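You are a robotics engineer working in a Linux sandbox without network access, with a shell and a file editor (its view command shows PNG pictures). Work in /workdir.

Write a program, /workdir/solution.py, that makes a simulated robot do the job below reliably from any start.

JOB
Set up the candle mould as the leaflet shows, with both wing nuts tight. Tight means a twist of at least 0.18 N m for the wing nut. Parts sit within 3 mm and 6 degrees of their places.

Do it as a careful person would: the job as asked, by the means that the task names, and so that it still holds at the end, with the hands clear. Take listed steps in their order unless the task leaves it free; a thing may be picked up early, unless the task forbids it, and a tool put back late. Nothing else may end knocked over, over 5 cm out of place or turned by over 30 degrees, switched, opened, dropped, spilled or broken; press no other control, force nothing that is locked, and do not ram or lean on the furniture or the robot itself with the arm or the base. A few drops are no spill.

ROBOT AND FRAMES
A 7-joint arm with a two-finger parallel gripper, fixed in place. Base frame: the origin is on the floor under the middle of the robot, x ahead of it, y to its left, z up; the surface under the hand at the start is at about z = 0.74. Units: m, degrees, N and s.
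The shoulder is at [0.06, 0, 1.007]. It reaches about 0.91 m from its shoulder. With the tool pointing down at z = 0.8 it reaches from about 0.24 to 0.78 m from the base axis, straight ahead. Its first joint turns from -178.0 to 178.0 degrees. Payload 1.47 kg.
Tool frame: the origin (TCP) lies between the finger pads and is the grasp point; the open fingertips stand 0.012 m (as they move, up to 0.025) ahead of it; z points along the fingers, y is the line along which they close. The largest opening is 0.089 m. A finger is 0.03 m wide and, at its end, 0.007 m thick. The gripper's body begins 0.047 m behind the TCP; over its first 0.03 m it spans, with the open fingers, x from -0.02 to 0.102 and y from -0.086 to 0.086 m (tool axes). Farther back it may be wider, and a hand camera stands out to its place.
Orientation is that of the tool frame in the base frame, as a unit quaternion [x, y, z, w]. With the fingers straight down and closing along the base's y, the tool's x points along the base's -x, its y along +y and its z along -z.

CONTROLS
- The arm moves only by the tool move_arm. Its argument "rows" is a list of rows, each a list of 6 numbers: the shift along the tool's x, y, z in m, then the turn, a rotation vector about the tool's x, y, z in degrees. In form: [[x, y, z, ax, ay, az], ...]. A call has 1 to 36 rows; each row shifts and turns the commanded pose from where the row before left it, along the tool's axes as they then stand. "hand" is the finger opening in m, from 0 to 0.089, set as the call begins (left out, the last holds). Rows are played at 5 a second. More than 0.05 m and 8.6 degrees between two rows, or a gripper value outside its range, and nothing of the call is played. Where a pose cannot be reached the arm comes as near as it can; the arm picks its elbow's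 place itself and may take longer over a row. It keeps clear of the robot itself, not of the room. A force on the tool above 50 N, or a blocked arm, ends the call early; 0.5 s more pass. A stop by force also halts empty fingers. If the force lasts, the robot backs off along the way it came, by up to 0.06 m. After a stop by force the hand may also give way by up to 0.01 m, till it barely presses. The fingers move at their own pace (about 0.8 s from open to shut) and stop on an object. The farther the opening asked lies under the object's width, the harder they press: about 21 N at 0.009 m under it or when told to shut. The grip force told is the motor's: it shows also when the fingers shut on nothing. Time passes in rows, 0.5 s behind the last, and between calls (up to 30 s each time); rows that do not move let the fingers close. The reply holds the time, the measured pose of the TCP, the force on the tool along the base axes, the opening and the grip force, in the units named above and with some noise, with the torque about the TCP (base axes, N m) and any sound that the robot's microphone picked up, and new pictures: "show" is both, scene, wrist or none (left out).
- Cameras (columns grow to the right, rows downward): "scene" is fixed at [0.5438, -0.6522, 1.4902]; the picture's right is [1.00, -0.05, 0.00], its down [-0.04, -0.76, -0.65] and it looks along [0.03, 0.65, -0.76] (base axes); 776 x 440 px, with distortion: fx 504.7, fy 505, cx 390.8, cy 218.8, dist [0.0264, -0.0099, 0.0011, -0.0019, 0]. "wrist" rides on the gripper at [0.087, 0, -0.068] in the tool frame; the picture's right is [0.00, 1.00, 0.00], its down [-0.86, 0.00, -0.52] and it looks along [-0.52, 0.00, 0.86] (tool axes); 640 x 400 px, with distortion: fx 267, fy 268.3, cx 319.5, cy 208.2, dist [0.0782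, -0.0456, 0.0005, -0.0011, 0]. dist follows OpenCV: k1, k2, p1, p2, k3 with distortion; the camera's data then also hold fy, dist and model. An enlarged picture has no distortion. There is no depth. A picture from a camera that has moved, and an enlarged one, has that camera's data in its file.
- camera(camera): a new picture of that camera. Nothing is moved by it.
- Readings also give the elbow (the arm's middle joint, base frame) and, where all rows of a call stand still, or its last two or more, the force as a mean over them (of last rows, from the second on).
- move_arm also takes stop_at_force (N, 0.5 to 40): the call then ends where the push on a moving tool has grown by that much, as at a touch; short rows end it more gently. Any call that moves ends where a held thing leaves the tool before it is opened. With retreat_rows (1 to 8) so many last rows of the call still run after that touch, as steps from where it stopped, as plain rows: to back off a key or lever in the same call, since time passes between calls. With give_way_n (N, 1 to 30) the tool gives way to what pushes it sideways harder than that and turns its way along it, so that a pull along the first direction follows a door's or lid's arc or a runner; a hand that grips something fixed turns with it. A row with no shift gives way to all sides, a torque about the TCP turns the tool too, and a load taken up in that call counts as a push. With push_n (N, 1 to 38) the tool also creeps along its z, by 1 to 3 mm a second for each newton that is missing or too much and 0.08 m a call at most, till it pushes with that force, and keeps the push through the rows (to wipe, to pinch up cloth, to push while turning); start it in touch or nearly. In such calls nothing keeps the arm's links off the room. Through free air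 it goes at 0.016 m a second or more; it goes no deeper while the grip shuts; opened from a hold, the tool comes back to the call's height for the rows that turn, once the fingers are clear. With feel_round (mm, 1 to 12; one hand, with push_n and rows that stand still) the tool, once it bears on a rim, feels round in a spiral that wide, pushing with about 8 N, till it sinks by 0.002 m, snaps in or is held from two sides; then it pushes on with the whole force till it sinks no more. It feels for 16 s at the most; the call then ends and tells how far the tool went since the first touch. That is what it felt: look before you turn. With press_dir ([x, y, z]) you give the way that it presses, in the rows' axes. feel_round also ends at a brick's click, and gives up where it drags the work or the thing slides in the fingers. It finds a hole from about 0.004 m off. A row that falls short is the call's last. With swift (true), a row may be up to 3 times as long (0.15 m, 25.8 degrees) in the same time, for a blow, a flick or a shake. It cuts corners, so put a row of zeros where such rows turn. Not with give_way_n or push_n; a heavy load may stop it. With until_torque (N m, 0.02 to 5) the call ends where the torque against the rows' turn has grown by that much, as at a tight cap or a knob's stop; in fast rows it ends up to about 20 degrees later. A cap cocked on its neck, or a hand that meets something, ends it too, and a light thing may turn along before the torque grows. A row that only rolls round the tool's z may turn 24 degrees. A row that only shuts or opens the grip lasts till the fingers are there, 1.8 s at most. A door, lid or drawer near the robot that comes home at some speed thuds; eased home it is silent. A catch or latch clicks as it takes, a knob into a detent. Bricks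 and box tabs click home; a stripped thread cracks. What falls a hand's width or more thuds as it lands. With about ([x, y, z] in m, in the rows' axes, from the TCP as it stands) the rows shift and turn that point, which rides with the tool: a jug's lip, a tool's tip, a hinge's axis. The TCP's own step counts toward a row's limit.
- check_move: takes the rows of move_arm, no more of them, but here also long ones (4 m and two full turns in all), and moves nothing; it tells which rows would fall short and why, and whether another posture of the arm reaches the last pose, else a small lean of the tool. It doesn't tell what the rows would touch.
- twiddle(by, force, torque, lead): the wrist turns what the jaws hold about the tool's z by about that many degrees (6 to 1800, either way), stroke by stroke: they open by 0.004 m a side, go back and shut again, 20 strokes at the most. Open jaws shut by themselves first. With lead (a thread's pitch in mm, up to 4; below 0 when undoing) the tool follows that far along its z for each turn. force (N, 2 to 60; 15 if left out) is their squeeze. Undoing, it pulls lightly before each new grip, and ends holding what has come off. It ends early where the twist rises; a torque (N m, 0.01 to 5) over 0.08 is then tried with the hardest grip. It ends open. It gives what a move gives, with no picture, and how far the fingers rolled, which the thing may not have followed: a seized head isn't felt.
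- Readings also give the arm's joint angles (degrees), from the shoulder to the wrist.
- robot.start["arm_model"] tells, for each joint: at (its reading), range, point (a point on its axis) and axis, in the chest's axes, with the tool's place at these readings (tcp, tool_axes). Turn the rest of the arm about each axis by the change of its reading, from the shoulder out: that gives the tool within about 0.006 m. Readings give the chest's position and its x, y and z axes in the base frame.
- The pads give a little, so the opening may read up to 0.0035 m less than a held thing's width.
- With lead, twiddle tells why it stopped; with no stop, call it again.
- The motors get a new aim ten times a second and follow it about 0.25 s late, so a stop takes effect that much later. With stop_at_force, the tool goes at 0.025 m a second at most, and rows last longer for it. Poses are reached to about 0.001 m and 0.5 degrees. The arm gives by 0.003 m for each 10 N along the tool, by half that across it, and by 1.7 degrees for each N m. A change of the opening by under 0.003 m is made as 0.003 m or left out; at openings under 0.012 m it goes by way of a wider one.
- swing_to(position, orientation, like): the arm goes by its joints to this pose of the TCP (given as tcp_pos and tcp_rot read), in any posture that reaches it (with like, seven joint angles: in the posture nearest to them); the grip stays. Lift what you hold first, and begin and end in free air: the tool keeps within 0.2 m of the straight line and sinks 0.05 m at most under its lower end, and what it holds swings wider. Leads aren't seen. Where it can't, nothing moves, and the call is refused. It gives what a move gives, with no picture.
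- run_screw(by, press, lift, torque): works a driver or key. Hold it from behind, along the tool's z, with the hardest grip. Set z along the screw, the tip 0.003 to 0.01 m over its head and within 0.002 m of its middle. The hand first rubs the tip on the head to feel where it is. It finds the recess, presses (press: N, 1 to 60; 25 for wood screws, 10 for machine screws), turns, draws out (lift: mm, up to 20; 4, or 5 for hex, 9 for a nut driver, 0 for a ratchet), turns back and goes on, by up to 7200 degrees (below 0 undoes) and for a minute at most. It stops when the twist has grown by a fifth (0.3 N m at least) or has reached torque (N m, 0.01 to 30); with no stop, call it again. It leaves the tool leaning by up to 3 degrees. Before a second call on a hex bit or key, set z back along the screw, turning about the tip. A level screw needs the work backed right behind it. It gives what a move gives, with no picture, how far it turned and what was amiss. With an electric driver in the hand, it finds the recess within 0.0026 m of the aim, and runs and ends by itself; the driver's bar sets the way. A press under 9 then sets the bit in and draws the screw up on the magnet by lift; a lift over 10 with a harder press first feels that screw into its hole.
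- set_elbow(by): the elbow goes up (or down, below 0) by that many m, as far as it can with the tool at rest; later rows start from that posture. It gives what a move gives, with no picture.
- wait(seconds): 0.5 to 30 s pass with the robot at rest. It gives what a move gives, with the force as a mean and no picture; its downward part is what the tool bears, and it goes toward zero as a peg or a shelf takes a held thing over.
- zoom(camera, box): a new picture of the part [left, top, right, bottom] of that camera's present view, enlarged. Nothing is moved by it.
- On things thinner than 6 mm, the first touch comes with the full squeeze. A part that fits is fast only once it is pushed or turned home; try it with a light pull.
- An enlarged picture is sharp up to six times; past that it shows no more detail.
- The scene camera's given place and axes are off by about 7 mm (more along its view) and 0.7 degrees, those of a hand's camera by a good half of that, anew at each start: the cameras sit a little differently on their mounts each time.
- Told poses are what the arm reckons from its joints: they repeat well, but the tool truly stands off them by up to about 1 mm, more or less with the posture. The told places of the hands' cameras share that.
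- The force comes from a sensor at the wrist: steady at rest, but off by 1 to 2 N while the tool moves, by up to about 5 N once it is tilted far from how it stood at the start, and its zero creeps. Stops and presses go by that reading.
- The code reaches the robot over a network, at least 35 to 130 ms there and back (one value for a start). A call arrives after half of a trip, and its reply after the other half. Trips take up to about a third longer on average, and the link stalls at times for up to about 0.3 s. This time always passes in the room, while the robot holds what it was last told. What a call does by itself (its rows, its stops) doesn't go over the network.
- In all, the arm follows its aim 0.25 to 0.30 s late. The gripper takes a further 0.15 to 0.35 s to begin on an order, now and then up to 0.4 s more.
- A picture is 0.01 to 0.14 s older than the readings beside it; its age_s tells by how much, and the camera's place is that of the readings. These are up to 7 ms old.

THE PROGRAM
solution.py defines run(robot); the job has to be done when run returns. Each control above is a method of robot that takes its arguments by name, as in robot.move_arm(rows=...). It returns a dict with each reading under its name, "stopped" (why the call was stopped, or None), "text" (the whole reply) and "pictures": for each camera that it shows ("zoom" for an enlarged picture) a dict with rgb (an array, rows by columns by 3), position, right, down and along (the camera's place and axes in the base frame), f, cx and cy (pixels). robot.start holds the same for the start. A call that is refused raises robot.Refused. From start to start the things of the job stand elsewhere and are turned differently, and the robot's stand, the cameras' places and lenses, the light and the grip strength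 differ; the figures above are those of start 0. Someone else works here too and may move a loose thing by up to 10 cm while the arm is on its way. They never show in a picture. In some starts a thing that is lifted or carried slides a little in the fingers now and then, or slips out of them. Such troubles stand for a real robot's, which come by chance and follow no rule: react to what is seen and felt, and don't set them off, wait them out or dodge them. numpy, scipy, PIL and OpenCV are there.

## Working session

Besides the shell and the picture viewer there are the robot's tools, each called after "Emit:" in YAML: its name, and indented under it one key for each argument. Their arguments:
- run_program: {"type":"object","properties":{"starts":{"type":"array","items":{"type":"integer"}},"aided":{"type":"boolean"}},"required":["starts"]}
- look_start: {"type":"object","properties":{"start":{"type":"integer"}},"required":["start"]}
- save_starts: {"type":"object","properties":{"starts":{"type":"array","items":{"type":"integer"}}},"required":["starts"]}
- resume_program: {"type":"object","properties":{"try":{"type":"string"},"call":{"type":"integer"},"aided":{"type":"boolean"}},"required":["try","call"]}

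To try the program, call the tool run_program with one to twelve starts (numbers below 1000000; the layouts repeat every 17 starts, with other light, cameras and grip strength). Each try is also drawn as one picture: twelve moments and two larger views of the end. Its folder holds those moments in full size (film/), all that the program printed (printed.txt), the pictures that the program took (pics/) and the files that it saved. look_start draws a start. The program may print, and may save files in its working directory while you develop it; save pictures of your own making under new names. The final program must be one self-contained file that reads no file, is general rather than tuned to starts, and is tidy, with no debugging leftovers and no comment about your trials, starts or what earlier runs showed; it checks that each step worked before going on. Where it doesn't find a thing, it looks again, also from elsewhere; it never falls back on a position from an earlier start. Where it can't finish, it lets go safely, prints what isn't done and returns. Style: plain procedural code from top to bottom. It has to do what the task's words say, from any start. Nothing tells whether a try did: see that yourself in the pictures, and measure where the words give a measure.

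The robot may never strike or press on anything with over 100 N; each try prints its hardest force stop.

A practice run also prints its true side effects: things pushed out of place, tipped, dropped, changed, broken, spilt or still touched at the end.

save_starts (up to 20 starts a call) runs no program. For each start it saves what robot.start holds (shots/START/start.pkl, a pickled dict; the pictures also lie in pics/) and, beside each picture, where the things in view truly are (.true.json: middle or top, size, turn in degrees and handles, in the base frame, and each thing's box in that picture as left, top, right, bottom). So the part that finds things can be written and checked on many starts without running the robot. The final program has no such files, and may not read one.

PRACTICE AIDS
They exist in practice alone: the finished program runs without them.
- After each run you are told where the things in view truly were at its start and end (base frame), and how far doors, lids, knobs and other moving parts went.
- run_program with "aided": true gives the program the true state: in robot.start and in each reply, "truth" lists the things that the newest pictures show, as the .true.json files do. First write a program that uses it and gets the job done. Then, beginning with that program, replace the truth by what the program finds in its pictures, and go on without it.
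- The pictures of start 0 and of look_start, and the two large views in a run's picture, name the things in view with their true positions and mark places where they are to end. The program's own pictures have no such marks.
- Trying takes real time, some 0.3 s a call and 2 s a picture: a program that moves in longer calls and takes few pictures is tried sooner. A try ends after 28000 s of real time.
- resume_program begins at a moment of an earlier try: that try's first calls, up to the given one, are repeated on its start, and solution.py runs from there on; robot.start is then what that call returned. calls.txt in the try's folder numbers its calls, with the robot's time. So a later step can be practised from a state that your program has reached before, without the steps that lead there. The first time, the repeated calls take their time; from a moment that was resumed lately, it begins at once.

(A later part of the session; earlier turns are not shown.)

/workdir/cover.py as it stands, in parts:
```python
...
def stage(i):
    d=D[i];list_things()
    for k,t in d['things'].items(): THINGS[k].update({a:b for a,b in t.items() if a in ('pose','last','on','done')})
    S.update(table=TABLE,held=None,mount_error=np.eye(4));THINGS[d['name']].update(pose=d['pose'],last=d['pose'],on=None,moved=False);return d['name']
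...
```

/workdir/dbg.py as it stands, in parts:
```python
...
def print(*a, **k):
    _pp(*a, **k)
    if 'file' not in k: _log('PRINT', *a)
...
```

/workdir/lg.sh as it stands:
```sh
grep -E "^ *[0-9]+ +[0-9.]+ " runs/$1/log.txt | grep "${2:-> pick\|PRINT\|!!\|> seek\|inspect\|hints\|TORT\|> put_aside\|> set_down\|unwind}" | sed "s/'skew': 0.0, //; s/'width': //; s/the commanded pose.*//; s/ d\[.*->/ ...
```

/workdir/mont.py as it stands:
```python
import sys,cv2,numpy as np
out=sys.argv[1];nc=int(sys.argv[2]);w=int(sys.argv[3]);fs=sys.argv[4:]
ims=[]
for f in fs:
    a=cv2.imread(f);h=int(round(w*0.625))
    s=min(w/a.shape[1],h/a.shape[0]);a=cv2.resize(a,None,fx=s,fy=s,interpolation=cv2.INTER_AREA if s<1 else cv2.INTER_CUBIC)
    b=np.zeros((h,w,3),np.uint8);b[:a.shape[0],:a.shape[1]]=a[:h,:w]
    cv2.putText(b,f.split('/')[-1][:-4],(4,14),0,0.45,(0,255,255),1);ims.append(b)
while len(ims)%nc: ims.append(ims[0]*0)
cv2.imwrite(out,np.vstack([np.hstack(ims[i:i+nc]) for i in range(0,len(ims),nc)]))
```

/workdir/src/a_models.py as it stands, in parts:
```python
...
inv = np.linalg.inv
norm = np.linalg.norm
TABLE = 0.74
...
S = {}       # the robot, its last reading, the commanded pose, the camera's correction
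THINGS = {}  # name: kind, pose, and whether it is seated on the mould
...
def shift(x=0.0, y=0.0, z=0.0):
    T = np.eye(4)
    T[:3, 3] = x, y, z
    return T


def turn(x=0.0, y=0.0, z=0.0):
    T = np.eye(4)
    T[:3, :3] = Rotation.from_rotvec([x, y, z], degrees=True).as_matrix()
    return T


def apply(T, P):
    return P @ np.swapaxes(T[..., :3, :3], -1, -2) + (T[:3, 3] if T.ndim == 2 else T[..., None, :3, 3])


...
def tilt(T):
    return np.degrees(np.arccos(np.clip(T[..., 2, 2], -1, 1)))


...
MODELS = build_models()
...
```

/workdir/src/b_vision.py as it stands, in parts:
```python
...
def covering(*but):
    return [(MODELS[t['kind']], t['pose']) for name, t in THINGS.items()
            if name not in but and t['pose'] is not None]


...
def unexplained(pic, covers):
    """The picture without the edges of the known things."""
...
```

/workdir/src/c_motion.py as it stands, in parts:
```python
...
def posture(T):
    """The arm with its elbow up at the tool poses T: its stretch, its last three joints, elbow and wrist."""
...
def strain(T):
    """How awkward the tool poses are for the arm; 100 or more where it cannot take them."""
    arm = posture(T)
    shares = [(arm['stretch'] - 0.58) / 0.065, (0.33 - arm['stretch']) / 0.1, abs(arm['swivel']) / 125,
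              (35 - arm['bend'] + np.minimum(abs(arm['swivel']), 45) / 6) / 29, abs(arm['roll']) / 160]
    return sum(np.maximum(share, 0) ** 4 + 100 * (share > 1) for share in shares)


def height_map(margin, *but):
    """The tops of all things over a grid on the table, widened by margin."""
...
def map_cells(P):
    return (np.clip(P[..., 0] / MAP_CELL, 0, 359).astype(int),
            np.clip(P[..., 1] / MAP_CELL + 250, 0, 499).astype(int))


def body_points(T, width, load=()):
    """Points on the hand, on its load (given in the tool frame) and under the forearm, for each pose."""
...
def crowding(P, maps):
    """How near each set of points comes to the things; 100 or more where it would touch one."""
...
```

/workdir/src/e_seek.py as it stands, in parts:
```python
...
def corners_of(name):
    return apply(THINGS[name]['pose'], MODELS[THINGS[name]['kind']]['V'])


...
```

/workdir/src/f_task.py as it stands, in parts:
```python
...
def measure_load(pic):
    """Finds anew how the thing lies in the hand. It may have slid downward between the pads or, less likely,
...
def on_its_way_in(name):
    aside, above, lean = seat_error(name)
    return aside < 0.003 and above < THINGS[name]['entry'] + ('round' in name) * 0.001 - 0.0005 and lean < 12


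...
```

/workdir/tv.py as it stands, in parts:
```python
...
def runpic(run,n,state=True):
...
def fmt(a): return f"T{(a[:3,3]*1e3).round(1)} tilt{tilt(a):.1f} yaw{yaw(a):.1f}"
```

```bash
cd /workdir && ls runs/027_start14[23] && sh lg.sh 027_start143 | tail -42 | cut -c1-170
```

```text
runs/027_start142:
calls.txt
film.png
log.txt
printed.txt
solution.py
v

runs/027_start143:
calls.txt
film.png
log.txt
pics.pkl
printed.txt
solution.py
v
 179  321.8  > pick square tube {0.046, 'cost': 0.188, 'total': 0.536}final>seat
 197  357.7  > pick six-sided tube {0.046, 'cost': 0.204, 'total': 0.27}final>seat
 206  373.9    !! stopped in row 7: the held thing left the tool; 
 206  376.0  PRINT trying again: the six-sided tube slipped out of the fingers
 206  376.0    > seek six-sided tube
 213  391.7      < hints [pic63 pic64 pic65] six-sided tube arr = [[519.4 216.9 779.6] [547.4 193.9 739.7] [545.4 293.9 739.7] [527.4 239.9 739.7]] 
 217  401.7      < inspect six-sided tube [519.4 216.9 779.6] = True pic67 share 0.88 -> T[519.9 217.  740. ] tilt0.1 yaw67.2 TRUE [900. 179. 780.] [ 606. -201.  811.] [5
 221  409.5  > pick six-sided tube {0.046, 'cost': 0.021, 'total': 0.804}final>seat
 237  444.8  > pick round tube {0.046, 'cost': 2.2, 'total': 4.035}move
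 243  457.5  > set_down T[458.4 230.  739.7] tilt0.0 yaw75.0
 249  469.6  > pick round tube {0.046, 'cost': 0.0, 'total': 0.636}final>seat
 267  505.0  > pick bridge {0.02, 'cost': 0.33, 'total': 5.043}final>seat
 276  519.6    !! None ['heard: thud']
 276  521.2    TORTURE bridge 8 14 T[ 645.  -158.4  925.4] tilt179.8 yaw-88.5
 277  522.8  PRINT trying again: the bridge slipped out of the fingers
 277  522.8    > seek bridge
 285  540.6      < hints [pic83 pic84 pic85] bridge arr = [[ 690.2 -113.3  746.7] [ 685.2 -139.7  746.7] [ 665.2 -243.3  739.7] [ 515.2 -177.3  739.7]] 
 289  550.6      < inspect bridge [ 690.2 -113.3  746.7] = True pic87 share 0.84 -> T[ 690.  -113.2  739. ] tilt0.3 yaw79.3 TRUE [ 690. -113.  747.]
 289  550.6  > pick bridge {0.02, 'cost': 1.99, 'total': 1.99}move
 295  561.5  > set_down T[ 401.8 -307.8  739.7] tilt0.0 yaw-42.0
 301  575.2  > pick bridge {0.02, 'cost': 0.0, 'total': 4.714}final>seat
 317  607.4  > pick second nut {0.04, 'cost': 1.038, 'total': 2.772}final>seat
 326  626.9  PRINT trying again: the second nut could not be lined up
 326  626.9  PRINT trying again: the second nut could not be lined up
 326  626.9  > put_aside
 326  626.9    > set_down T[ 408.4 -300.5  747.7] tilt90.0 yaw-42.0
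 327  626.9      !! stopped in row 30: the held thing left the tool; 
 327  635.3  PRINT trying again: the second nut slipped out of the fingers
 327  635.3    > seek second nut
 334  652.6      < hints [pic97 pic98 pic99] second nut arr = [[ 406.  -357.2  746.3] [ 259.9 -379.8  870.9] [ 379.5 -357.3  739.7] [ 539.5 -271.3  739.7]] 
 338  691.6      < inspect second nut [ 406.  -357.2  746.3] = True pic101 share 0.81 -> T[ 409.6 -349.6  751.7] tilt118.4 yaw-25.8 TRUE [ 723. -163.  748.] [ 406. -357. 
 338  691.6  > pick first nut {0.04, 'cost': 1.691, 'total': 3.602}final>seat
 341  702.9  > pick first nut {0.04, 'cost': 2.436, 'total': 4.392}final>seat
 360  735.0  > pick second nut {0.04, 'cost': 3.945, 'total': 7.681}final>seat
 371  757.6    TORTURE second nut 15 29 T[ 570.9 -400.4  837.5] tilt110.0 yaw-19.5
 372  759.0  PRINT trying again: the second nut slipped out of the fingers
 372  759.0    > seek second nut
 378  775.1      < hints [pic109 pic110 pic111] second nut arr = [[ 564.4 -398.6  749.5] [ 586.7 -386.4  739.7] [ 648.7 -332.4  739.7]] 
 384  816.3      < inspect second nut [ 564.4 -398.6  749.5] = True pic113 share 0.69 -> T[ 564.4 -399.1  740. ] tilt0.5 yaw41.4 TRUE [605. -81. 881.] [ 564. -399.  750.]
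 384  816.3  > pick second nut {0.04, 'cost': 4.067, 'total': 4.663}final>seat
 402  849.8  PRINT the mould is set up and both nuts are tight
 402  849.8  PRINT calls 402 pics 119 cpu 232 time 849.8 [] [2, 2]
```

```bash
cd /workdir && grep -E "^ *(31[7-9]|32[0-7]) " runs/027_start143/log.txt | cut -c1-260; grep -E "^ *(19[7-9]|20[0-6]) " runs/027_start143/log.txt | cut -c1-200; python mont.py m.png 3 640 runs/027_start143/v/094.jpg runs/027_start143/v/095.jpg runs/027_start143/v/096.jpg
```

```text
 317  607.4  refresh base pic94 share 0.64 d[ 0.1 -0.1  0. ] r[-0.  -0.  -0.1] T[ 605.2 -199.7  739.6] tilt0.1 yaw-90.2
 317  607.4  refresh bridge pic94 share 0.85 d[0.  0.1 0.6] r[-0.4  0.2  0.4] T[ 605.4 -199.7  851.2] tilt0.4 yaw-89.8
 317  607.4  refresh bridge pic94 share 0.86 d[-0.  0.  0.] r[-0.   0.1 -0. ] T[ 605.4 -199.6  851.2] tilt0.5 yaw-89.8
 317  607.4  < look_over bridge = True [0.0001 0.0006 0.4828]
 317  607.4  > pick second nut {'width': 0.04, 'cost': 1.038, 'total': 2.772}final>seat
 318  610.4    < travel T[ 495.5 -158.4  817.3] tilt159.9 yaw-113.9 = None z816.7 err[-0.1  0.6 -0.5] F[-0.4, -0.3, -0.2] w0.0503 g0.0 J[-12, 14, -14, 127, 33, 45, 61]
 319  610.4    refresh second nut pic95 share 0.84 d[-0.4  0.  -0.1] r[0.6 1.9 0.8] T[ 500.3 -146.6  747.6] tilt89.8 yaw-23.1
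 319  610.4    refresh second nut pic95 share 0.84 d[ 0.   0.1 -0.1] r[-0.  0.  0.] T[ 500.3 -146.5  747.5] tilt89.8 yaw-23.1
 321  613.5    < sink 0.0260 6 0.0050 = False z771.3 err[0.1 0.4 0.1] F[-0.3, 0.0, -0.1] w0.0503 g0.0 J[-14, 20, -12, 127, 39, 40, 55]
 322  615.6    < sink 0.0100 2.5000 0.0010 = True z766.2 err[0.7 0.1 0. ] F[-0.8, -0.1, 0.1] w0.0503 g0.5 J[-14, 21, -12, 127, 39, 40, 54]
 323  617.0    < set_hand 0.0280 = None z767.7 err[ 0.7 -0.3  1.5] F[-1.4, -0.2, 3.1] w0.0399 g28.6 J[-14, 21, -12, 127, 39, 40, 54]
 324  619.1  < pick = True 
 324  619.1  > insert second nut T[119.   0. 131.] tilt0.0 yaw-120.0
 325  626.9    < travel T[ 595.1 -336.3  923.5] tilt110.2 yaw59.9 = None z924.7 err[0.  0.4 1. ] F[-0.3, -0.6, -0.3] w0.0399 g28.2 J[-57, 56, 8, 59, 55, 97, -120]
 326  626.9    < measure_load pic96 = True pic96 share 0.70 d[-0. -0.  0.] r[-0.1  0.1 -0.1] T[ 605.2 -318.6  911.3] tilt0.9 yaw149.0 held [-5.7  0.2 23.4] vs plan [-0.3  0.2  0.5] [-2.7 -0.6  1.3]
 326  626.9    refresh base pic96 share 0.72 d[ 0.1 -0.3 -0.2] r[-0.   0.   0.1] T[ 605.3 -200.   739.5] tilt0.1 yaw-90.0
 326  626.9    < centre_on_stud second nut [pic96] = None pic96 share 0.58 d[0.2 0.2 0. ] r[-0.  0.  0.] T[ 605.4 -318.8  739.4] tilt0.1 yaw-90.0
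 326  626.9  PRINT trying again: the second nut could not be lined up
 326  626.9  > insert second nut T[119.   0. 131.] tilt0.0 yaw-120.0
 326  626.9  PRINT trying again: the second nut could not be lined up
 326  626.9  > put_aside
 326  626.9    > set_down T[ 408.4 -300.5  747.7] tilt90.0 yaw-42.0
 327  626.9      !! stopped in row 30: the held thing left the tool; the commanded pose is now the measured one ['stopped in row 30: the held thing left the tool; the commanded pose is now the measured one']
 327  635.3  PRINT trying again: the second nut slipped out of the fingers
 327  635.3  > recover second nut
 327  635.3    > seek second nut
 197  357.7  refresh square seal pic61 share 0.80 d[ 0.  -0.1  0. ] r[ 0. -0. -0.] T[ 605.7 -199.8  754.9] tilt0.1 yaw-0.0
 197  357.7  refresh square tube pic61 share 0.89 d[ 0.2 -0.1 -0. ] r[-0.1  0.  -0.2] T[ 605.9 -199.9  770.9] tilt0.1 yaw89.8
 197  357.7  refresh square tube pic61 share 0.89 d[ 0. -0. -0.] r[ 0. -0. -0.] T[ 605.9 -199.9  770.9] tilt0.1 yaw89.8
 197  357.7  < look_over square tube = True [0.0002 -0.0001 0.1127]
 197  357.7  > pick six-sided tube {'width': 0.046, 'cost': 0.204, 'total': 0.27}final>seat
 199  359.8    elbow {'by': 0.02380794339996494} [-42.7, 29.4, 23.4, 87.4, 0.7, 69.9, -111.7] [0.2113, -0.1111, 1.2389]
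 200  367.0    < travel T[590.2 254.9 862.8] tilt165.0 yaw7.0 = None z863.9 err[0.4 0.1 0.9] F[-0.3, 0.2, -0.4] w0.0624 g0.1 J[12, 21, 15, 112, -18, 34, 33]
 201  367.0    refresh six-sided tube pic62 share 0.89 d[ 0.1 -0.3 -0. ] r[-0.   0.1 -0.6] T[590.6 254.7 739.6] tilt0.1 yaw6.4
 201  367.0    refresh six-sided tube pic62 share 0.89 d[-0. -0. -0.] r[-0.  0.  0.] T[590.6 254.7 739.6] tilt0.1 yaw6.4
 203  370.2    < sink 0.0300 6 0.0050 = False z813.4 err[0.5 0.1 0.5] F[0.0, 0.0, -0.6] w0.0624 g0.1 J[14, 26, 12, 113, -22, 27, 37]
 204  371.9    < set_hand 0.0340 = None z813.6 err[0.5 0.2 0.7] F[0.1, 0.0, -0.2] w0.0461 g28.2 J[14, 26, 12, 113, -22, 27, 37]
 205  373.9  < pick = True 
 205  373.9  > insert six-sided tube T[ 0.  0. 16.] tilt0.0 yaw120.0
 206  373.9    !! stopped in row 7: the held thing left the tool; the commanded pose is now the measured one ['stopped in row 7: the held thing left the tool; the commanded pose is now the measured on
 206  376.0  PRINT trying again: the six-sided tube slipped out of the fingers
 206  376.0  > recover six-sided tube
 206  376.0    > seek six-sided tube
```

View /workdir/m.png

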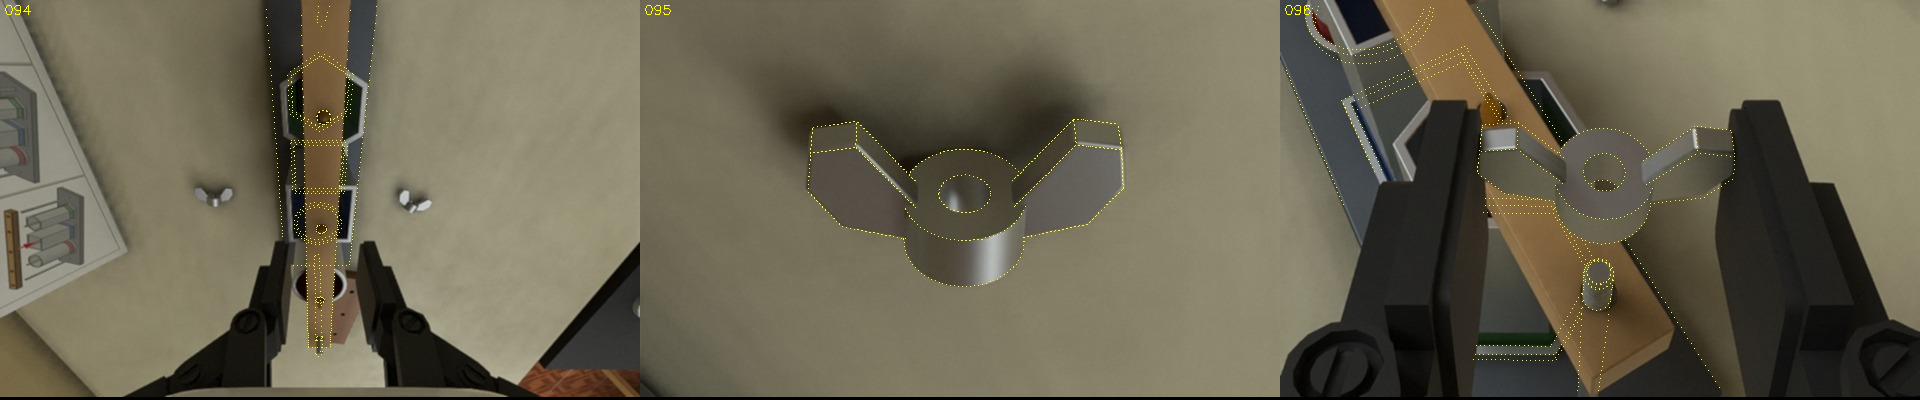

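```bash
cd /workdir && export OMP_NUM_THREADS=1 OPENBLAS_NUM_THREADS=1 && cat > t11.py <<'E'
from tv import *
p=runpic('027_start143',96)
S['held']['grip']
measure_load(p)
name='second nut';thing=THINGS[name];seat=S['held']['grip']['seat']
goal=THINGS['base']['pose']@seat
for nm,h in (('measured',S['held']['pose']),('plan',inv(S['held']['grip']['pose']))):
    tool=shift(z=thing['entry']+0.02)@goal@inv(h)
    final=np.array([thing['short']@goal@inv(h)])
    P=body_points(final,S['width']);H=height_map(0.002)
    print(nm,strain(tool),crowding(P,[H]),{k:v for k,v in posture(tool).items()},fmt(final[0]))
    bad=P[0][P[0][:,2]<H[map_cells(P[0])]-0.0007];print(bad*1e3, apply(inv(final[0]),bad)*1e3,H[map_cells(bad)])
E
python t11.py
```

```text
measured 0.5811516566536086 [0.] {'stretch': array(0.622), 'swivel': np.float64(61.57939812986712), 'bend': np.float64(101.78033552684569), 'roll': np.float64(-123.00879285088727), 'elbow': array([ 0.227, -0.223,  1.111]), 'wrist': array([ 0.433, -0.497,  1.032])} T[ 595.  -336.3  883.7] tilt109.4 yaw61.7
[] [] []
plan 0.4663718705219938 [0.] {'stretch': array(0.61), 'swivel': np.float64(62.187600297331215), 'bend': np.float64(97.82666537917638), 'roll': np.float64(-123.95058172098057), 'elbow': array([ 0.223, -0.217,  1.13 ]), 'wrist': array([ 0.426, -0.487,  1.036])} T[ 594.6 -335.4  883.4] tilt110.0 yaw57.9
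[] [] []
```

```bash
cd /workdir && export OMP_NUM_THREADS=1 OPENBLAS_NUM_THREADS=1 && sed -i "s/^name='second nut';/refresh('base',[p],(1,1,0.4,0.05,0.05,0.3),0.002);centre_on_stud('second nut',[p]);name='second nut';/" t11.py && python t11.py
```

```text
measured 0.5952989883030524 [100.] {'stretch': array(0.623), 'swivel': np.float64(61.55582693382818), 'bend': np.float64(101.97092297782844), 'roll': np.float64(-122.83810760159733), 'elbow': array([ 0.228, -0.224,  1.109]), 'wrist': array([ 0.434, -0.498,  1.032])} T[ 595.7 -336.4  883.5] tilt109.4 yaw61.8
[[ 619.014 -335.677  863.523]] [[-15.     20.     17.899]] [0.866]
plan 0.47065271837850964 [0.] {'stretch': array(0.611), 'swivel': np.float64(62.14343058051244), 'bend': np.float64(97.99360882111019), 'roll': np.float64(-123.81532907139326), 'elbow': array([ 0.223, -0.217,  1.129]), 'wrist': array([ 0.427, -0.487,  1.036])} T[ 595.3 -335.6  883.3] tilt110.0 yaw58.0
[] [] []
```

```bash
cd /workdir && export OMP_NUM_THREADS=1 OPENBLAS_NUM_THREADS=1 && sh lg.sh 027_start141 | tail -22; cat > t12.py <<'E'
from tv import *
pics=[runpic('027_start141',n) for n in (85,86,87)]
name='first nut'
print([ (t['name'],np.round(t['centre'],4),t.get('turn')) for t in pics[-1]['truth'] if 'nut' in t['name'] or 'base' in t['name']])
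covers=covering(name)
ims=[]
for p in pics:
    u=unexplained(p,covers);ims.append(np.vstack([p['rgb'][:,:,::-1],np.dstack([np.clip(np.sqrt(norm(u['field'],axis=2))/p['floor']*40,0,255).astype(np.uint8)]*3)]))
cv2.imwrite('m.png',np.hstack(ims))
E
python t12.py
```

```text
 264  511.0  > pick first nut {0.04, 'cost': 0.605, 'total': 2.491}final>seat
 274  535.0    !! None ['heard: thud']
 274  536.4    TORTURE first nut 31 36 T[607.1  86.6 921.6] tilt99.6 yaw-92.4
 275  538.0  PRINT trying again: the first nut slipped out of the fingers
 275  538.0    > seek first nut
 281  555.1      < hints [pic85 pic86 pic87] first nut arr = [[657.5 -15.4 765.6] [668.6 -35.6 740.2] [496.4 125.2 740. ] [526.4 145.2 740. ]] 
 285  594.4      < inspect first nut [657.5 -15.4 765.6] = False pic89 share 0.14 d[ 0.1 -0.3  3.2] r[0.6 4.9 2.4] T[649.6  -1.6 746.9] tilt86.7 yaw-47.0 TRUE [597.  58. 
 289  612.1      < inspect first nut [668.6 -35.6 740.2] = False pic91 share 0.18 d[-1.6  0.1 -3. ] r[-0.5 -4.5 -2.8] T[650.4 -42.3 739.5] tilt145.3 yaw62.0 TRUE [597.  5
 295  645.8      < inspect first nut [496.4 125.2 740. ] = False pic94 share 0.15 d[-0.9  1.  -1.2] r[-0.1  2.1 -0.1] T[491.4 129.6 748.8] tilt38.1 yaw-139.3 TRUE [597.  
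 301  674.3      < inspect first nut [526.4 145.2 740. ] = False pic97 share 0.15 d[-0.3  0.1 -3.2] r[ 2.   4.1 -0.2] T[521.1 151.5 760.4] tilt103.6 yaw-101.1 TRUE [597. 
 316  704.7      < hints [pic98 pic99 pic100 pic101] first nut arr = [[740. 608. 740.] [556. 626. 740.] [630. 604. 740.]] 
 320  711.7      < inspect first nut [740. 608. 740.] = False pic106 share 0.23 d[ 0.1  2.4 -1.7] r[ 5.1 -7.9  1.3] T[750.5 636.8 772.2] tilt117.1 yaw-50.6 TRUE [597.  58
 325  726.0      < inspect first nut [556. 626. 740.] = False pic108 share 0.19 d[ 0.5 -1.  -0.9] r[12.5  2.6 -0.7] T[544.  638.2 759.7] tilt94.4 yaw-57.8 TRUE [597.  58.
 332  750.8      < inspect first nut [630. 604. 740.] = False pic111 share 0.21 d[-0.1 -0.6 -0.2] r[-2.6 -5.6  0.6] T[620.6 627.4 765.6] tilt83.9 yaw72.5 TRUE [597.  58. 
 340  777.7      < hints [pic112 pic113 pic114] first nut arr = [[496.4 121.2 740. ] [526.4 145.2 740. ] [656.4  83.2 740. ]] 
 346  829.1      < inspect first nut [496.4 121.2 740. ] = False pic117 share 0.28 d[ 0.2  1.  -2.4] r[ 0.1  8.7 -0.8] T[495.4 129.8 732.6] tilt107.7 yaw179.2 TRUE [597. 
 352  855.2      < inspect first nut [526.4 145.2 740. ] = False pic120 share 0.11 d[0.  1.1 1.4] r[-2.5  0.3  1.9] T[519.7 135.9 733.3] tilt87.5 yaw-19.7 TRUE [597.  58.
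 354  863.8      !! None ['out of reach, approached as far as the arm can: row 1']
 360  887.2      < inspect first nut [656.4  83.2 740. ] = False pic123 share 0.32 d[-1.1 -0.1  0.1] r[0.  1.5 0.6] T[655.4  70.9 745.5] tilt106.6 yaw108.2 TRUE [597.  58
 360  887.2  PRINT giving up: the first nut was not found
 363  901.9  PRINT not in place: first nut, second nut - not tight: first nut, second nut
 363  901.9  PRINT calls 363 pics 124 cpu 334 time 901.9 ['first nut', 'second nut'] [0, 0]
[('wing nut', array([0.597, 0.058, 0.765]), None), ('wing nut', array([ 0.621, -0.248,  0.748]), None), ('mould base', array([ 0.605, -0.05 ,  0.81 ]), None)]
```

View /workdir/m.png

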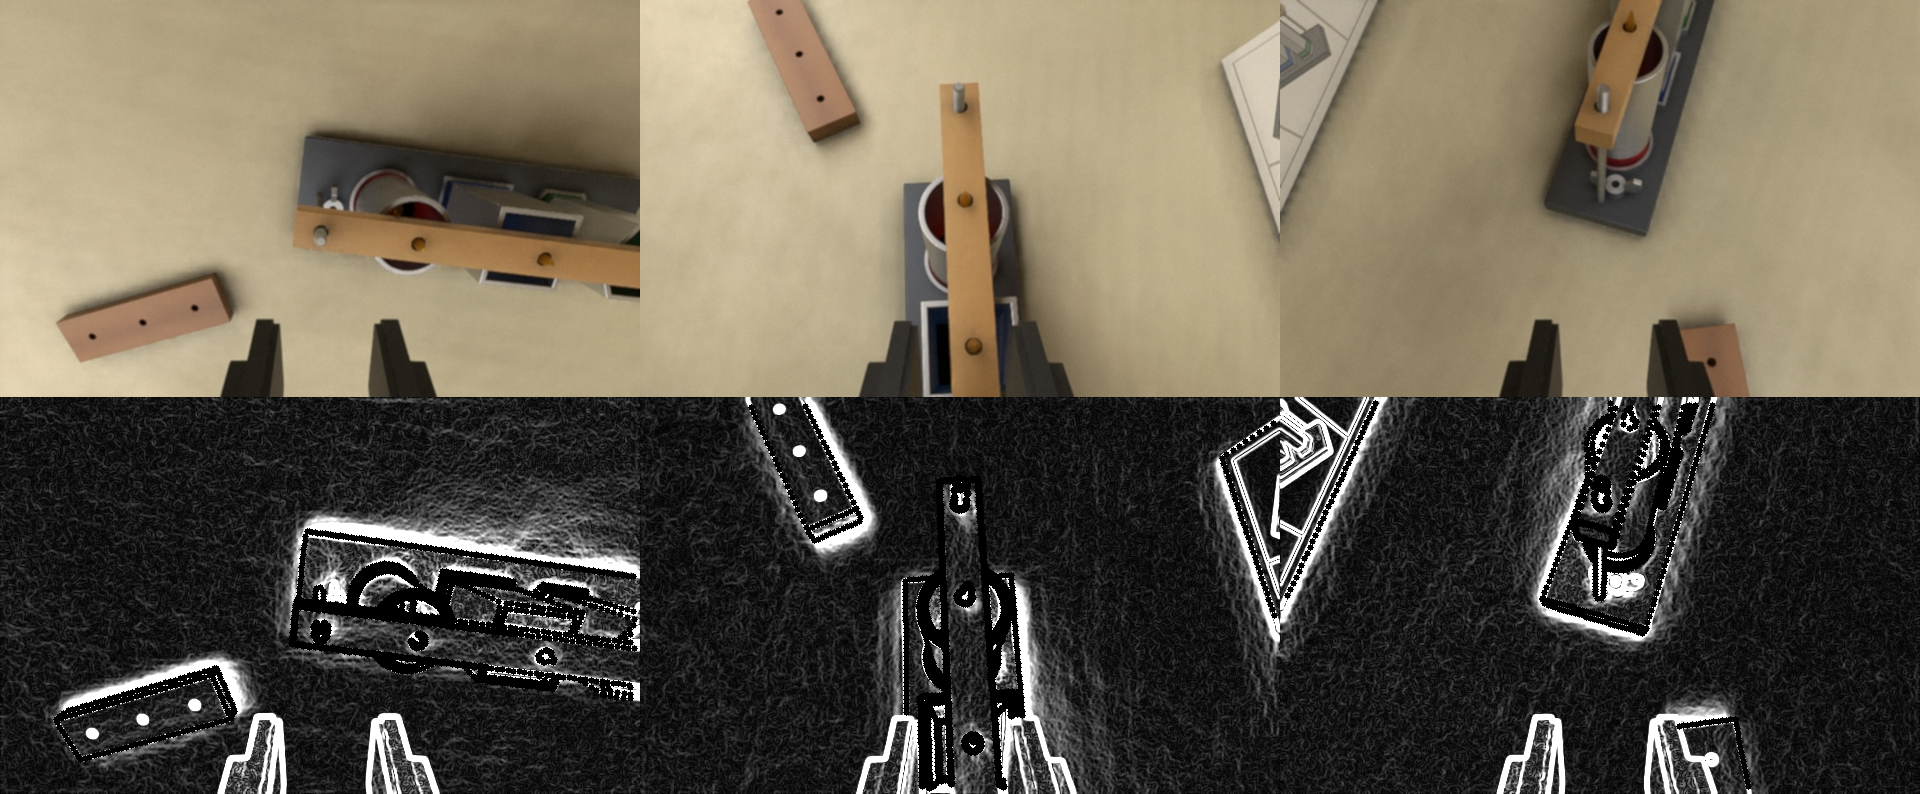

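```bash
cd /workdir && cat drops.py | head -90; ls data; cat cover.py
```

```text
# makes plausible landing poses: parts dropped from the planned routes, in a model built from my own shapes
import sys,copy
A=sys.argv[1:];sys.argv=['x']
__name__='x';exec(open('t7.py').read())
import mujoco
def convex(kind):
    m=MODELS[kind];P=m['pieces']
    if kind=='base':
        out=[P[0],P[4],P[5]]
        for V,n in zip(P[1:4],(32,4,6)):
            V=V.reshape(4,n,3);st=2 if n>6 else 1
            out+=[V[:,[j,(j+st)%n]].reshape(-1,3) for j in range(0,n,st)]
        return out
    if 'seal' in kind:
        n=SIDES[kind.split()[0]];V=P[0].reshape(-1,n,3);return [V[1:3].reshape(-1,3),V[3:6].reshape(-1,3)]
    if 'tube' in kind:
        n=SIDES[kind.split()[0]];V=P[0].reshape(4,n,3);st=2 if n>6 else 1
        return [V[:,[j,(j+st)%n]].reshape(-1,3) for j in range(0,n,st)]
    return P[:1] if kind=='bridge' else P
def drop(things,name,pose,vel):
    assets='';body='';k=0
    def q(T): x,y,z,w=Rotation.from_matrix(T[:3,:3]).as_quat();return f'{w} {x} {y} {z}'
    for n,t in things.items():
        T=pose if n==name else t['pose']
        if T is None or norm(T[:2,3]-pose[:2,3])>0.45: continue
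        g=''
        for V in convex(t['kind']):
            assets+=f'<mesh name="m{k}" vertex="{" ".join(map(str,V.ravel()))}"/>';g+=f'<geom type="mesh" mesh="m{k}" density="2000"/>';k+=1
        body+=f'<body name="{n}" pos="{" ".join(map(str,T[:3,3]))}" quat="{q(T)}">{"<freejoint/>" if n==name else ""}{g}</body>'
    m=mujoco.MjModel.from_xml_string(f'<mujoco><option timestep="0.001" cone="elliptic"/><default><geom friction="0.6 0.002 0.0002" condim="6" solref="0.004 0.6"/></default><asset>{assets}</asset><worldbody><geom type="plane" size="2 2 1" pos="0 0 0.74"/>{body}</worldbody></mujoco>')
    d=mujoco.MjData(m);d.qvel[:3]=vel;d.qvel[3:]=rng.normal(size=3)*2
    mujoco.mj_step(m,d,1500)
    w,x,y,z=d.qpos[3:7];T=shift(*d.qpos[:3]);T[:3,:3]=Rotation.from_quat([x,y,z,w]).as_matrix();return T
rng=np.random.default_rng(int(A[0]));OUT=[]
for s in map(int,A):
    setup(s);out=[];R=Fake();R.grab=0;S['robot']=R;keep(R.rep());S['aim']=S['tool'];C=[]
    _ma=R.move_arm
    def ma(rows,**k):
        n0=len(R.trace);T0=R.T;r=_ma(rows,**k)
        if S['held'] and 'stop_at_force' not in k:
            th={n:dict(t) for n,t in THINGS.items()}
            for T,_ in R.trace[n0:]:
                C.append((th,S['held']['name'],T@S['held']['pose'],5*(T[:3,3]-T0[:3,3])));T0=T
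        return r
    R.move_arm=ma
    for _ in range(30):
        if not what_is_left()[0]: break
        next_move()
    for key,cnt in (('seal',14),('nut',18),('bridge',5),('tube',5),('pin',5)):
        c=[x for x in C if key in x[1]]
        for i in rng.choice(len(c),cnt,replace=False):
            th,name,pose,v=c[i];OUT.append(dict(layout=s,things=th,name=name,start=pose,pose=drop(th,name,pose,v)))
    print(s,len(OUT),flush=True)
pickle.dump(OUT,open(f'data/drops{A[0]}.pkl','wb'))
102.pkl
102.things
103.pkl
103.things
104.pkl
104.things
105.pkl
105.things
106.pkl
106.things
107.pkl
107.things
108.pkl
108.things
109.pkl
109.things
110.pkl
110.things
111.pkl
111.things
112.pkl
112.things
113.pkl
113.things
114.pkl
114.things
115.pkl
115.things
116.pkl
116.things
117.pkl
117.things
118.pkl
118.things
drops102.pkl
drops110.pkl
exec(open('tv.py').read())
from collections import Counter
D=pickle.load(open('data/drops102.pkl','rb'))+pickle.load(open('data/drops110.pkl','rb'))
def stage(i):
    d=D[i];list_things()
    for k,t in d['things'].items(): THINGS[k].update({a:b for a,b in t.items() if a in ('pose','last','on','done')})
    S.update(table=TABLE,held=None,mount_error=np.eye(4));THINGS[d['name']].update(pose=d['pose'],last=d['pose'],on=None,moved=False);return d['name']
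def how(i):
    d=D[i];n=stage(i);m=MODELS[THINGS[n]['kind']];c=apply(d['pose'],m['middle']);b=apply(inv(THINGS['base']['pose']),c)
    return f"{i} L{d['layout']%17} {n} c{(c*1e3).round()} base{(b*1e3).round()} tilt{tilt(d['pose']):.0f} low{(corners_of(n)[:,2].min()-TABLE)*1e3:.0f}"
if __name__=='__main__':
    part,key=int(sys.argv[1]),sys.argv[2].split(',');C=Counter();t0=time.time()
    idx=[int(a) for a in sys.argv[3:]] or [i for i,d in enumerate(D) if d['name'].split()[-1] in key]
    for i in idx[part::2]:
        n=stage(i);k=n.split()[-1]
        if on_its_way_in(n): C[k,'in']+=1;continue
        p=plan_for(n)
        r='none' if not p else 'final' if 'seat' in p else 'spare' if p['use']=='spare' else 'move';C[k,r]+=1
        if r=='none' or len(sys.argv)>3: print(how(i),r,p and (round(p['cost'],1),p['width'],round(180-tilt(THINGS[n]['pose']@p['pose']))),flush=True)
    print(sorted(C.items()),round(time.time()-t0))
```

```bash
cd /workdir && export OMP_NUM_THREADS=1 OPENBLAS_NUM_THREADS=1 && cat > t13.py <<'E'
__name__='x';exec(open('cover.py').read())
C=Counter()
for i,d in enumerate(D):
    n=stage(i);k=n.split()[-1];m=MODELS[THINGS[n]['kind']]
    low=(corners_of(n)[:,2].min()-TABLE)*1e3
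    rest=min(np.degrees(np.arccos(np.clip(max(abs(d['pose'][2,2]-0)*0+ (r[2,:3]@ (turn(z=y)[:3,:3]@d['pose'][2,:3])) for y in (np.arange(0,360,m['period'] if k!='nut' else 180) if k!='pin' else np.arange(0,360,5))),-1,1))) for r in m['rests'])
    lev='table' if low<1.5 else 'plate' if abs(low-15)<1.5 else 'bridge' if abs(low-125)<1.5 else 'other'
    far=norm((apply(d['pose'],m['middle'])-apply(d['start'],m['middle']))[:2])
    C[k,'in' if on_its_way_in(n) else lev+('/rest' if rest<6 else '/lean')]+=1
    C[k,'far>.12']+=far>.12
for k in sorted(C): print(k,C[k])
E
python t13.py
```

```text
('bridge', 'far>.12') 3
('bridge', 'other/lean') 2
('bridge', 'other/rest') 16
('bridge', 'plate/lean') 1
('bridge', 'plate/rest') 1
('bridge', 'table/lean') 18
('bridge', 'table/rest') 47
('nut', 'far>.12') 5
('nut', 'other/lean') 1
('nut', 'other/rest') 41
('nut', 'plate/rest') 1
('nut', 'table/lean') 52
('nut', 'table/rest') 211
('pin', 'far>.12') 1
('pin', 'in') 2
('pin', 'other/lean') 3
('pin', 'other/rest') 6
('pin', 'plate/lean') 1
('pin', 'plate/rest') 4
('pin', 'table/lean') 29
('pin', 'table/rest') 40
('seal', 'far>.12') 4
('seal', 'in') 46
('seal', 'other/lean') 2
('seal', 'other/rest') 14
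('seal', 'plate/lean') 2
('seal', 'table/lean') 12
('seal', 'table/rest') 162
('tube', 'far>.12') 1
('tube', 'in') 24
('tube', 'other/lean') 11
('tube', 'other/rest') 1
('tube', 'table/lean') 2
('tube', 'table/rest') 47
```

```bash
cd /workdir && export OMP_NUM_THREADS=1 OPENBLAS_NUM_THREADS=1 && cat > t13.py <<'E'
__name__='x';exec(open('cover.py').read())
for i,d in enumerate(D):
    n=stage(i);k=n.split()[-1];m=MODELS[THINGS[n]['kind']]
    low=(corners_of(n)[:,2].min()-TABLE)*1e3
    if low>1.5 and not on_its_way_in(n) and k in('nut','seal','tube','pin'):
        c=apply(d['pose'],m['middle']);b=apply(inv(THINGS['base']['pose']),c)
        print(k,(b*1e3).round().astype(int),'t%d'%tilt(d['pose']),'low%d'%low,end=' | ')
E
python t13.py | sed 's/  */ /g'
```

```text
seal [-1 -1 34] t0 low21 | nut [119 0 149] t0 low138 | nut [119 1 149] t0 low138 | pin [-179 -124 22] t94 low15 | seal [-58 -17 34] t0 low21 | nut [119 1 149] t0 low138 | nut [119 0 149] t0 low138 | nut [119 0 149] t0 low138 | nut [-119 0 149] t0 low138 | tube [63 11 77] t10 low33 | nut [119 0 149] t0 low138 | nut [119 0 149] t0 low138 | pin [-62 -10 42] t89 low33 | pin [-54 -48 16] t101 low4 | nut [-119 0 149] t0 low139 | nut [-120 0 149] t0 low139 | nut [-119 0 149] t0 low139 | nut [-119 0 149] t0 low139 | tube [-74 10 78] t8 low35 | tube [72 13 79] t7 low35 | pin [-174 73 18] t89 low9 | pin [-89 -30 21] t95 low13 | nut [-119 0 149] t0 low139 | nut [-119 0 149] t0 low139 | nut [119 0 149] t0 low138 | tube [-10 -6 77] t13 low30 | tube [80 5 78] t7 low35 | seal [ 0 -1 34] t0 low21 | seal [-1 23 34] t0 low21 | seal [ 74 -31 33] t22 low11 | nut [120 1 149] t0 low138 | nut [119 0 149] t0 low138 | nut [119 0 149] t0 low138 | seal [18 19 34] t0 low21 | seal [68 -5 34] t0 low21 | nut [-119 0 149] t0 low139 | nut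 [-119 0 149] t0 low139 | tube [ 80 -10 78] t6 low35 | nut [-119 0 149] t0 low139 | nut [ 93 6 127] t150 low109 | tube [ 74 14 117] t45 low70 | pin [-222 -41 18] t89 low9 | pin [ 59 -45 17] t100 low5 | seal [ 33 -12 41] t130 low18 | nut [119 0 149] t0 low138 | tube [-64 -13 79] t5 low37 | seal [ -1 -14 34] t0 low21 | seal [85 -8 34] t0 low21 | nut [-114 -32 25] t0 low15 | pin [122 -46 17] t100 low5 | nut [119 0 149] t0 low139 | tube [-11 -9 78] t11 low32 | seal [69 -6 34] t0 low21 | nut [-119 0 149] t0 low139 | nut [-119 0 149] t0 low139 | nut [119 0 149] t0 low138 | nut [-118 0 149] t0 low139 | tube [73 12 78] t8 low33 | tube [-10 -1 78] t10 low34 | pin [-10 77 20] t95 low13 | seal [80 6 34] t0 low21 | seal [83 13 34] t0 low21 | pin [44 62 29] t105 low13 | seal [-5 0 31] t8 low14 | seal [ 2 15 34] t0 low21 | nut [119 0 149] t0 low138 | nut [119 1 149] t0 low138 | nut [119 0 149] t0 low138 | seal [99 18 32] t10 low14 | nut [-119 0 149] t0 low139 | nut [-118 1 149] t0 low139 | nut [119 0 149] t0 low138 | nut [-119 0 149] t0 low139 | nut [119 0 149] t0 low138 | pin [-71 73 25] t100 low13 | pin [-65 16 42] t90 low33 | seal [ 70 -14 34] t0 low21 | nut [-119 0 149] t0 low138 | nut [-120 1 149] t0 low138 | nut [-119 0 149] t0 low138 | pin [ 19 -51 15] t103 low2 | seal [ 0 -1 34] t0 low21 | nut [-119 0 149] t0 low138 | nut [-119 0 149] t0 low138 | nut [119 0 149] t0 low139 | tube [ 0 -11 76] t9 low33 | pin [-39 -11 46] t94 low39 | 
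```

```bash
cd /workdir && grep -E "^ *(26[6-9]|27[0-1]|43[0-9]|44[0-9]) " runs/027_start142/log.txt | cut -c1-230; sh lg.sh 027_start142 | tail -32 | cut -c1-200
```

```text
 266  536.4  < pick = True 
 266  536.4  > insert first nut T[-119.    0.  131.] tilt0.0 yaw-90.0
 267  536.4    elbow {'by': 0.0496624809072057} [28.0, 18.1, -43.7, 136.7, -38.6, 26.0, -72.9] [0.1889, 0.0279, 1.2741]
 268  538.3    !! stopped in row 8: the held thing left the tool; the commanded pose is now the measured one ['stopped in row 8: the held thing left the tool; the commanded pose is now the measured one']
 269  540.5  PRINT trying again: row 1 steps farther than a row can; nothing moved
 269  540.5  > insert first nut T[-119.    0.  131.] tilt0.0 yaw-90.0
 270  545.5  PRINT trying again: the first nut slipped out of the fingers
 270  545.5  > recover first nut
 270  545.5    > seek first nut
 271  549.1      < travel T[582.9 306.5 972.8] tilt170.0 yaw30.4 = None z973.7 err[-0.5 -0.6  0.8] F[0.2, -0.5, -0.5] w0.0276 g0.1 J[22, 18, 8, 95, -3, 56, 2]
 430 1012.7      < travel T[592.6 182.3 972.8] tilt170.0 yaw60.4 = None z972.1 err[-0.7  0.2 -0.6] F[0.4, -1.0, -0.9] w0.04 g21.1 J[31, 12, -16, 102, 12, 58, -50]
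 432 1016.3      < travel T[616.9  61.7 921.3] tilt135.0 yaw95.4 = None z921.4 err[0. 0. 0.] F[0.5, -0.8, -0.5] w0.04 g21.2 J[6, 29, -20, 93, 52, 82, -127]
 434 1022.9      < travel T[471.2 249.1 921.3] tilt135.0 yaw-19.6 = None z921.5 err[0.2 0.4 0.1] F[0.4, -1.0, -1.1] w0.04 g21.2 J[37, -2, 6, 137, -65, 43, 112]
 435 1022.9      < hints [pic146 pic147 pic148] base arr = [[603.9 199.5 810.5] [591.7 169.8 739.4] [595.7 281.8 739.4] [621.7 143.8 739.4]] 
 436 1027.5      < travel T[ 587.2  193.4 1049.9] tilt170.0 yaw20.1 = None z1050.5 err[-0.3  0.   0.5] F[0.4, -1.1, -0.5] w0.04 g20.9 J[24, 8, -4, 96, 0, 65, 0]
 438 1032.4      < travel T[630.7  49.9 996.3] tilt135.0 yaw100.1 = None z996.5 err[-0.5  0.4  0.1] F[0.6, -1.0, -0.3] w0.04 g20.7 J[-18, 30, 9, 79, 37, 88, -116]
 440 1032.4      !! stopped in row 20: the held thing left the tool; the commanded pose is now the measured one ['heard: thud', 'stopped in row 20: the held thing left the tool; the commanded pose is now the measured one']
 440 1037.7  PRINT trying again: the second nut slipped out of the fingers
 440 1037.7  > recover base
 440 1037.7    > seek base
 441 1039.4      < travel T[582.7 194.  972.8] tilt170.0 yaw20.4 = None z972.5 err[ 0.1 -0.4 -0.2] F[0.5, -1.0, -0.4] w0.0276 g0.1 J[8, 9, 13, 107, -3, 53, 1]
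 443 1044.1      < travel T[629.   63.3 921.3] tilt135.0 yaw100.4 = None z920.8 err[-0.1  0.6 -0.5] F[0.6, -1.1, -0.1] w0.0276 g0.1 J[-26, 34, 22, 87, 31, 77, -118]
 445 1051.9      < travel T[532.6 323.2 921.3] tilt135.0 yaw-59.6 = None z921.8 err[-0.3 -0.2  0.4] F[0.6, -1.1, -0.7] w0.0276 g0.1 J[56, 32, -8, 86, -38, 80, 122]
 446 1051.9      < hints [pic151 pic152 pic153] base arr = [[603.5 199.9 810.5] [513.7 193.8 739.4] [611.7 105.8 739.4] [615.7 161.8 739.4]] 
 447 1057.0      < travel T[ 586.8  193.8 1049.9] tilt170.0 yaw20.2 = None z1050.5 err[-0.1 -0.5  0.5] F[0.5, -1.2, -0.4] w0.0276 g0.0 J[21, 7, -1, 96, 0, 65, 0]
 449 1061.5      < travel T[630.4  50.4 996.3] tilt135.0 yaw100.2 = None z996.6 err[-0.5  0.2  0.2] F[0.4, -1.1, 0.0] w0.0276 g0.0 J[-14, 30, 4, 78, 39, 90, -117]
 379  884.7      < hints [pic118 pic119 pic120] base arr = [[603.5 199.9 810.5] [615.7 161.8 739.4] [613.7 107.8 739.4] [567.7 303.8 739.4]] 
 385  903.8      < inspect base [603.5 199.9 810.5] = False pic123 share 0.21 d[ 1.7 -1.9  0. ] r[-0.  -0.   0.3] T[595.3 200.1 739.4] tilt0.0 yaw-97.0 TRUE [605. 200. 81
 389  914.0      < inspect base [615.7 161.8 739.4] = False pic125 share 0.20 d[ 0.5  0.2 -0. ] r[ 0.   0.  -0.7] T[606.2 148.9 739.4] tilt0.0 yaw-88.3 TRUE [605. 200. 81
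 393  924.4      < inspect base [613.7 107.8 739.4] = False pic127 share 0.18 d[ 1.1 -0.2  0. ] r[ 0. -0. -0.] T[607.8  85.6 739.4] tilt0.0 yaw-90.0 TRUE [605. 200. 810.]
 397  935.5      < inspect base [567.7 303.8 739.4] = False pic129 share 0.11 d[ 1.5  1.  -0. ] r[ 0. -0.  0.] T[565.2 312.8 739.4] tilt0.0 yaw109.5 TRUE [605. 200. 810.]
 411  959.7      < hints [pic130 pic131 pic132 pic133] base arr = [[603.6 200.5 810.4] [566.   70.  739.4] [640.   72.  739.4] [ 912.  -446.   739.4]] 
 417  977.3      < inspect base [603.6 200.5 810.4] = False pic139 share 0.21 d[1.6 0.8 0. ] r[ 0.  -0.   0.4] T[595.2 200.3 739.4] tilt0.0 yaw-96.9 TRUE [605. 200. 810.]
 421  988.0      < inspect base [566.   70.  739.4] = False pic141 share 0.10 d[1.5 1.  0. ] r[-0.  -0.   0.5] T[584.5  76.  739.4] tilt0.0 yaw-106.5 TRUE [605. 200. 810.
 425  998.2      < inspect base [640.   72.  739.4] = False pic143 share 0.11 d[0.8 1.2 0. ] r[0.  0.  0.3] T[624.8  72.2 739.4] tilt0.0 yaw-70.2 TRUE [605. 200. 810.]
 429 1005.8      < inspect base [ 912.  -446.   739.4] = False pic145 share 0.13 d[-1.8 -2.3  0. ] r[-0.   0.  -1.1] T[ 888.2 -470.3  739.4] tilt0.0 yaw-178.7 TRUE 
 435 1022.9      < hints [pic146 pic147 pic148] base arr = [[603.9 199.5 810.5] [591.7 169.8 739.4] [595.7 281.8 739.4] [621.7 143.8 739.4]] 
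 440 1032.4      !! stopped in row 20: the held thing left the tool; 
 440 1037.7  PRINT trying again: the second nut slipped out of the fingers
 440 1037.7    > seek base
 446 1051.9      < hints [pic151 pic152 pic153] base arr = [[603.5 199.9 810.5] [513.7 193.8 739.4] [611.7 105.8 739.4] [615.7 161.8 739.4]] 
 452 1069.4      < inspect base [603.5 199.9 810.5] = False pic156 share 0.21 d[ 0.2 -0.1 -0. ] r[ 0.  -0.   0.1] T[593.7 195.8 739.4] tilt0.0 yaw-82.6 TRUE [605. 200. 81
 456 1079.0      < inspect base [513.7 193.8 739.4] = False pic158 share 0.09 d[ 3.8 -3.  -0. ] r[ 0.  -0.   0.2] T[534.5 180.8 739.4] tilt0.0 yaw-84.9 TRUE [605. 200. 81
 460 1088.4      < inspect base [611.7 105.8 739.4] = False pic160 share 0.15 d[0.4 0.6 0. ] r[ 0.  -0.   0.4] T[617.1  84.4 739.4] tilt0.0 yaw100.2 TRUE [605. 200. 810.]
 464 1097.9      < inspect base [615.7 161.8 739.4] = False pic162 share 0.15 d[-0.2  2.  -0. ] r[ 0.   0.  -0.3] T[602.5 141.8 739.4] tilt0.0 yaw-73.2 TRUE [605. 200. 81
 478 1119.4      < hints [pic163 pic164 pic165 pic166] base arr = [[603.5 200.1 810.4] [516.  188.  739.4] [566.   70.  739.4] [638.   74.  739.4]] 
 484 1135.4      < inspect base [603.5 200.1 810.4] = False pic172 share 0.20 d[ 0.9 -1.8  0. ] r[ 0.  -0.  -0.2] T[594.4 200.4 739.4] tilt0.0 yaw-97.5 TRUE [605. 200. 81
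 488 1145.0      < inspect base [516.  188.  739.4] = False pic174 share 0.09 d[3.4 1.5 0. ] r[-0.  -0.   0.4] T[530.4 203.5 739.4] tilt0.0 yaw-84.7 TRUE [605. 200. 810.]
 492 1154.2      < inspect base [566.   70.  739.4] = False pic176 share 0.10 d[1.7 1.2 0. ] r[ 0.   0.  -0.3] T[584.7  76.2 739.4] tilt0.0 yaw-104.8 TRUE [605. 200. 810.
 497 1164.7      < inspect base [638.   74.  739.4] = False pic178 share 0.11 d[-0.5  1.8 -0. ] r[-0.  -0.   0.5] T[618.5  74.8 739.4] tilt0.0 yaw105.1 TRUE [605. 200. 81
 503 1178.6      < hints [pic179 pic180 pic181] base arr = [[604.2 199.4 810.5] [513.7 193.8 739.4] [591.7 169.8 739.4] [595.7 281.8 739.4]] 
 509 1194.9      < inspect base [604.2 199.4 810.5] = False pic184 share 0.19 d[0.3 1.4 0. ] r[-0.  -0.  -0.6] T[618.5 199.7 739.4] tilt0.0 yaw96.7 TRUE [605. 200. 810.]
 514 1205.5      < inspect base [513.7 193.8 739.4] = False pic186 share 0.08 d[ 2.7 -2.2 -0. ] r[ 0.  -0.   0.5] T[527.4 175.5 739.4] tilt0.0 yaw83.2 TRUE [605. 200. 810
 518 1215.0      < inspect base [591.7 169.8 739.4] = False pic188 share 0.16 d[ 0.8 -0.9  0. ] r[-0.   0.   0.3] T[597.5 188.9 739.4] tilt0.0 yaw-84.8 TRUE [605. 200. 81
 522 1224.7      < inspect base [595.7 281.8 739.4] = False pic190 share 0.13 d[-0.5  0.3 -0. ] r[0.  0.  0.8] T[597.2 272.1 739.4] tilt0.0 yaw93.2 TRUE [605. 200. 810.]
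 522 1224.7  PRINT giving up: the base was not found
 523 1229.2  PRINT not in place: second nut - not tight: first nut, second nut
 523 1229.2  PRINT calls 523 pics 191 cpu 346 time 1229.2 ['second nut'] [0, 0]
```

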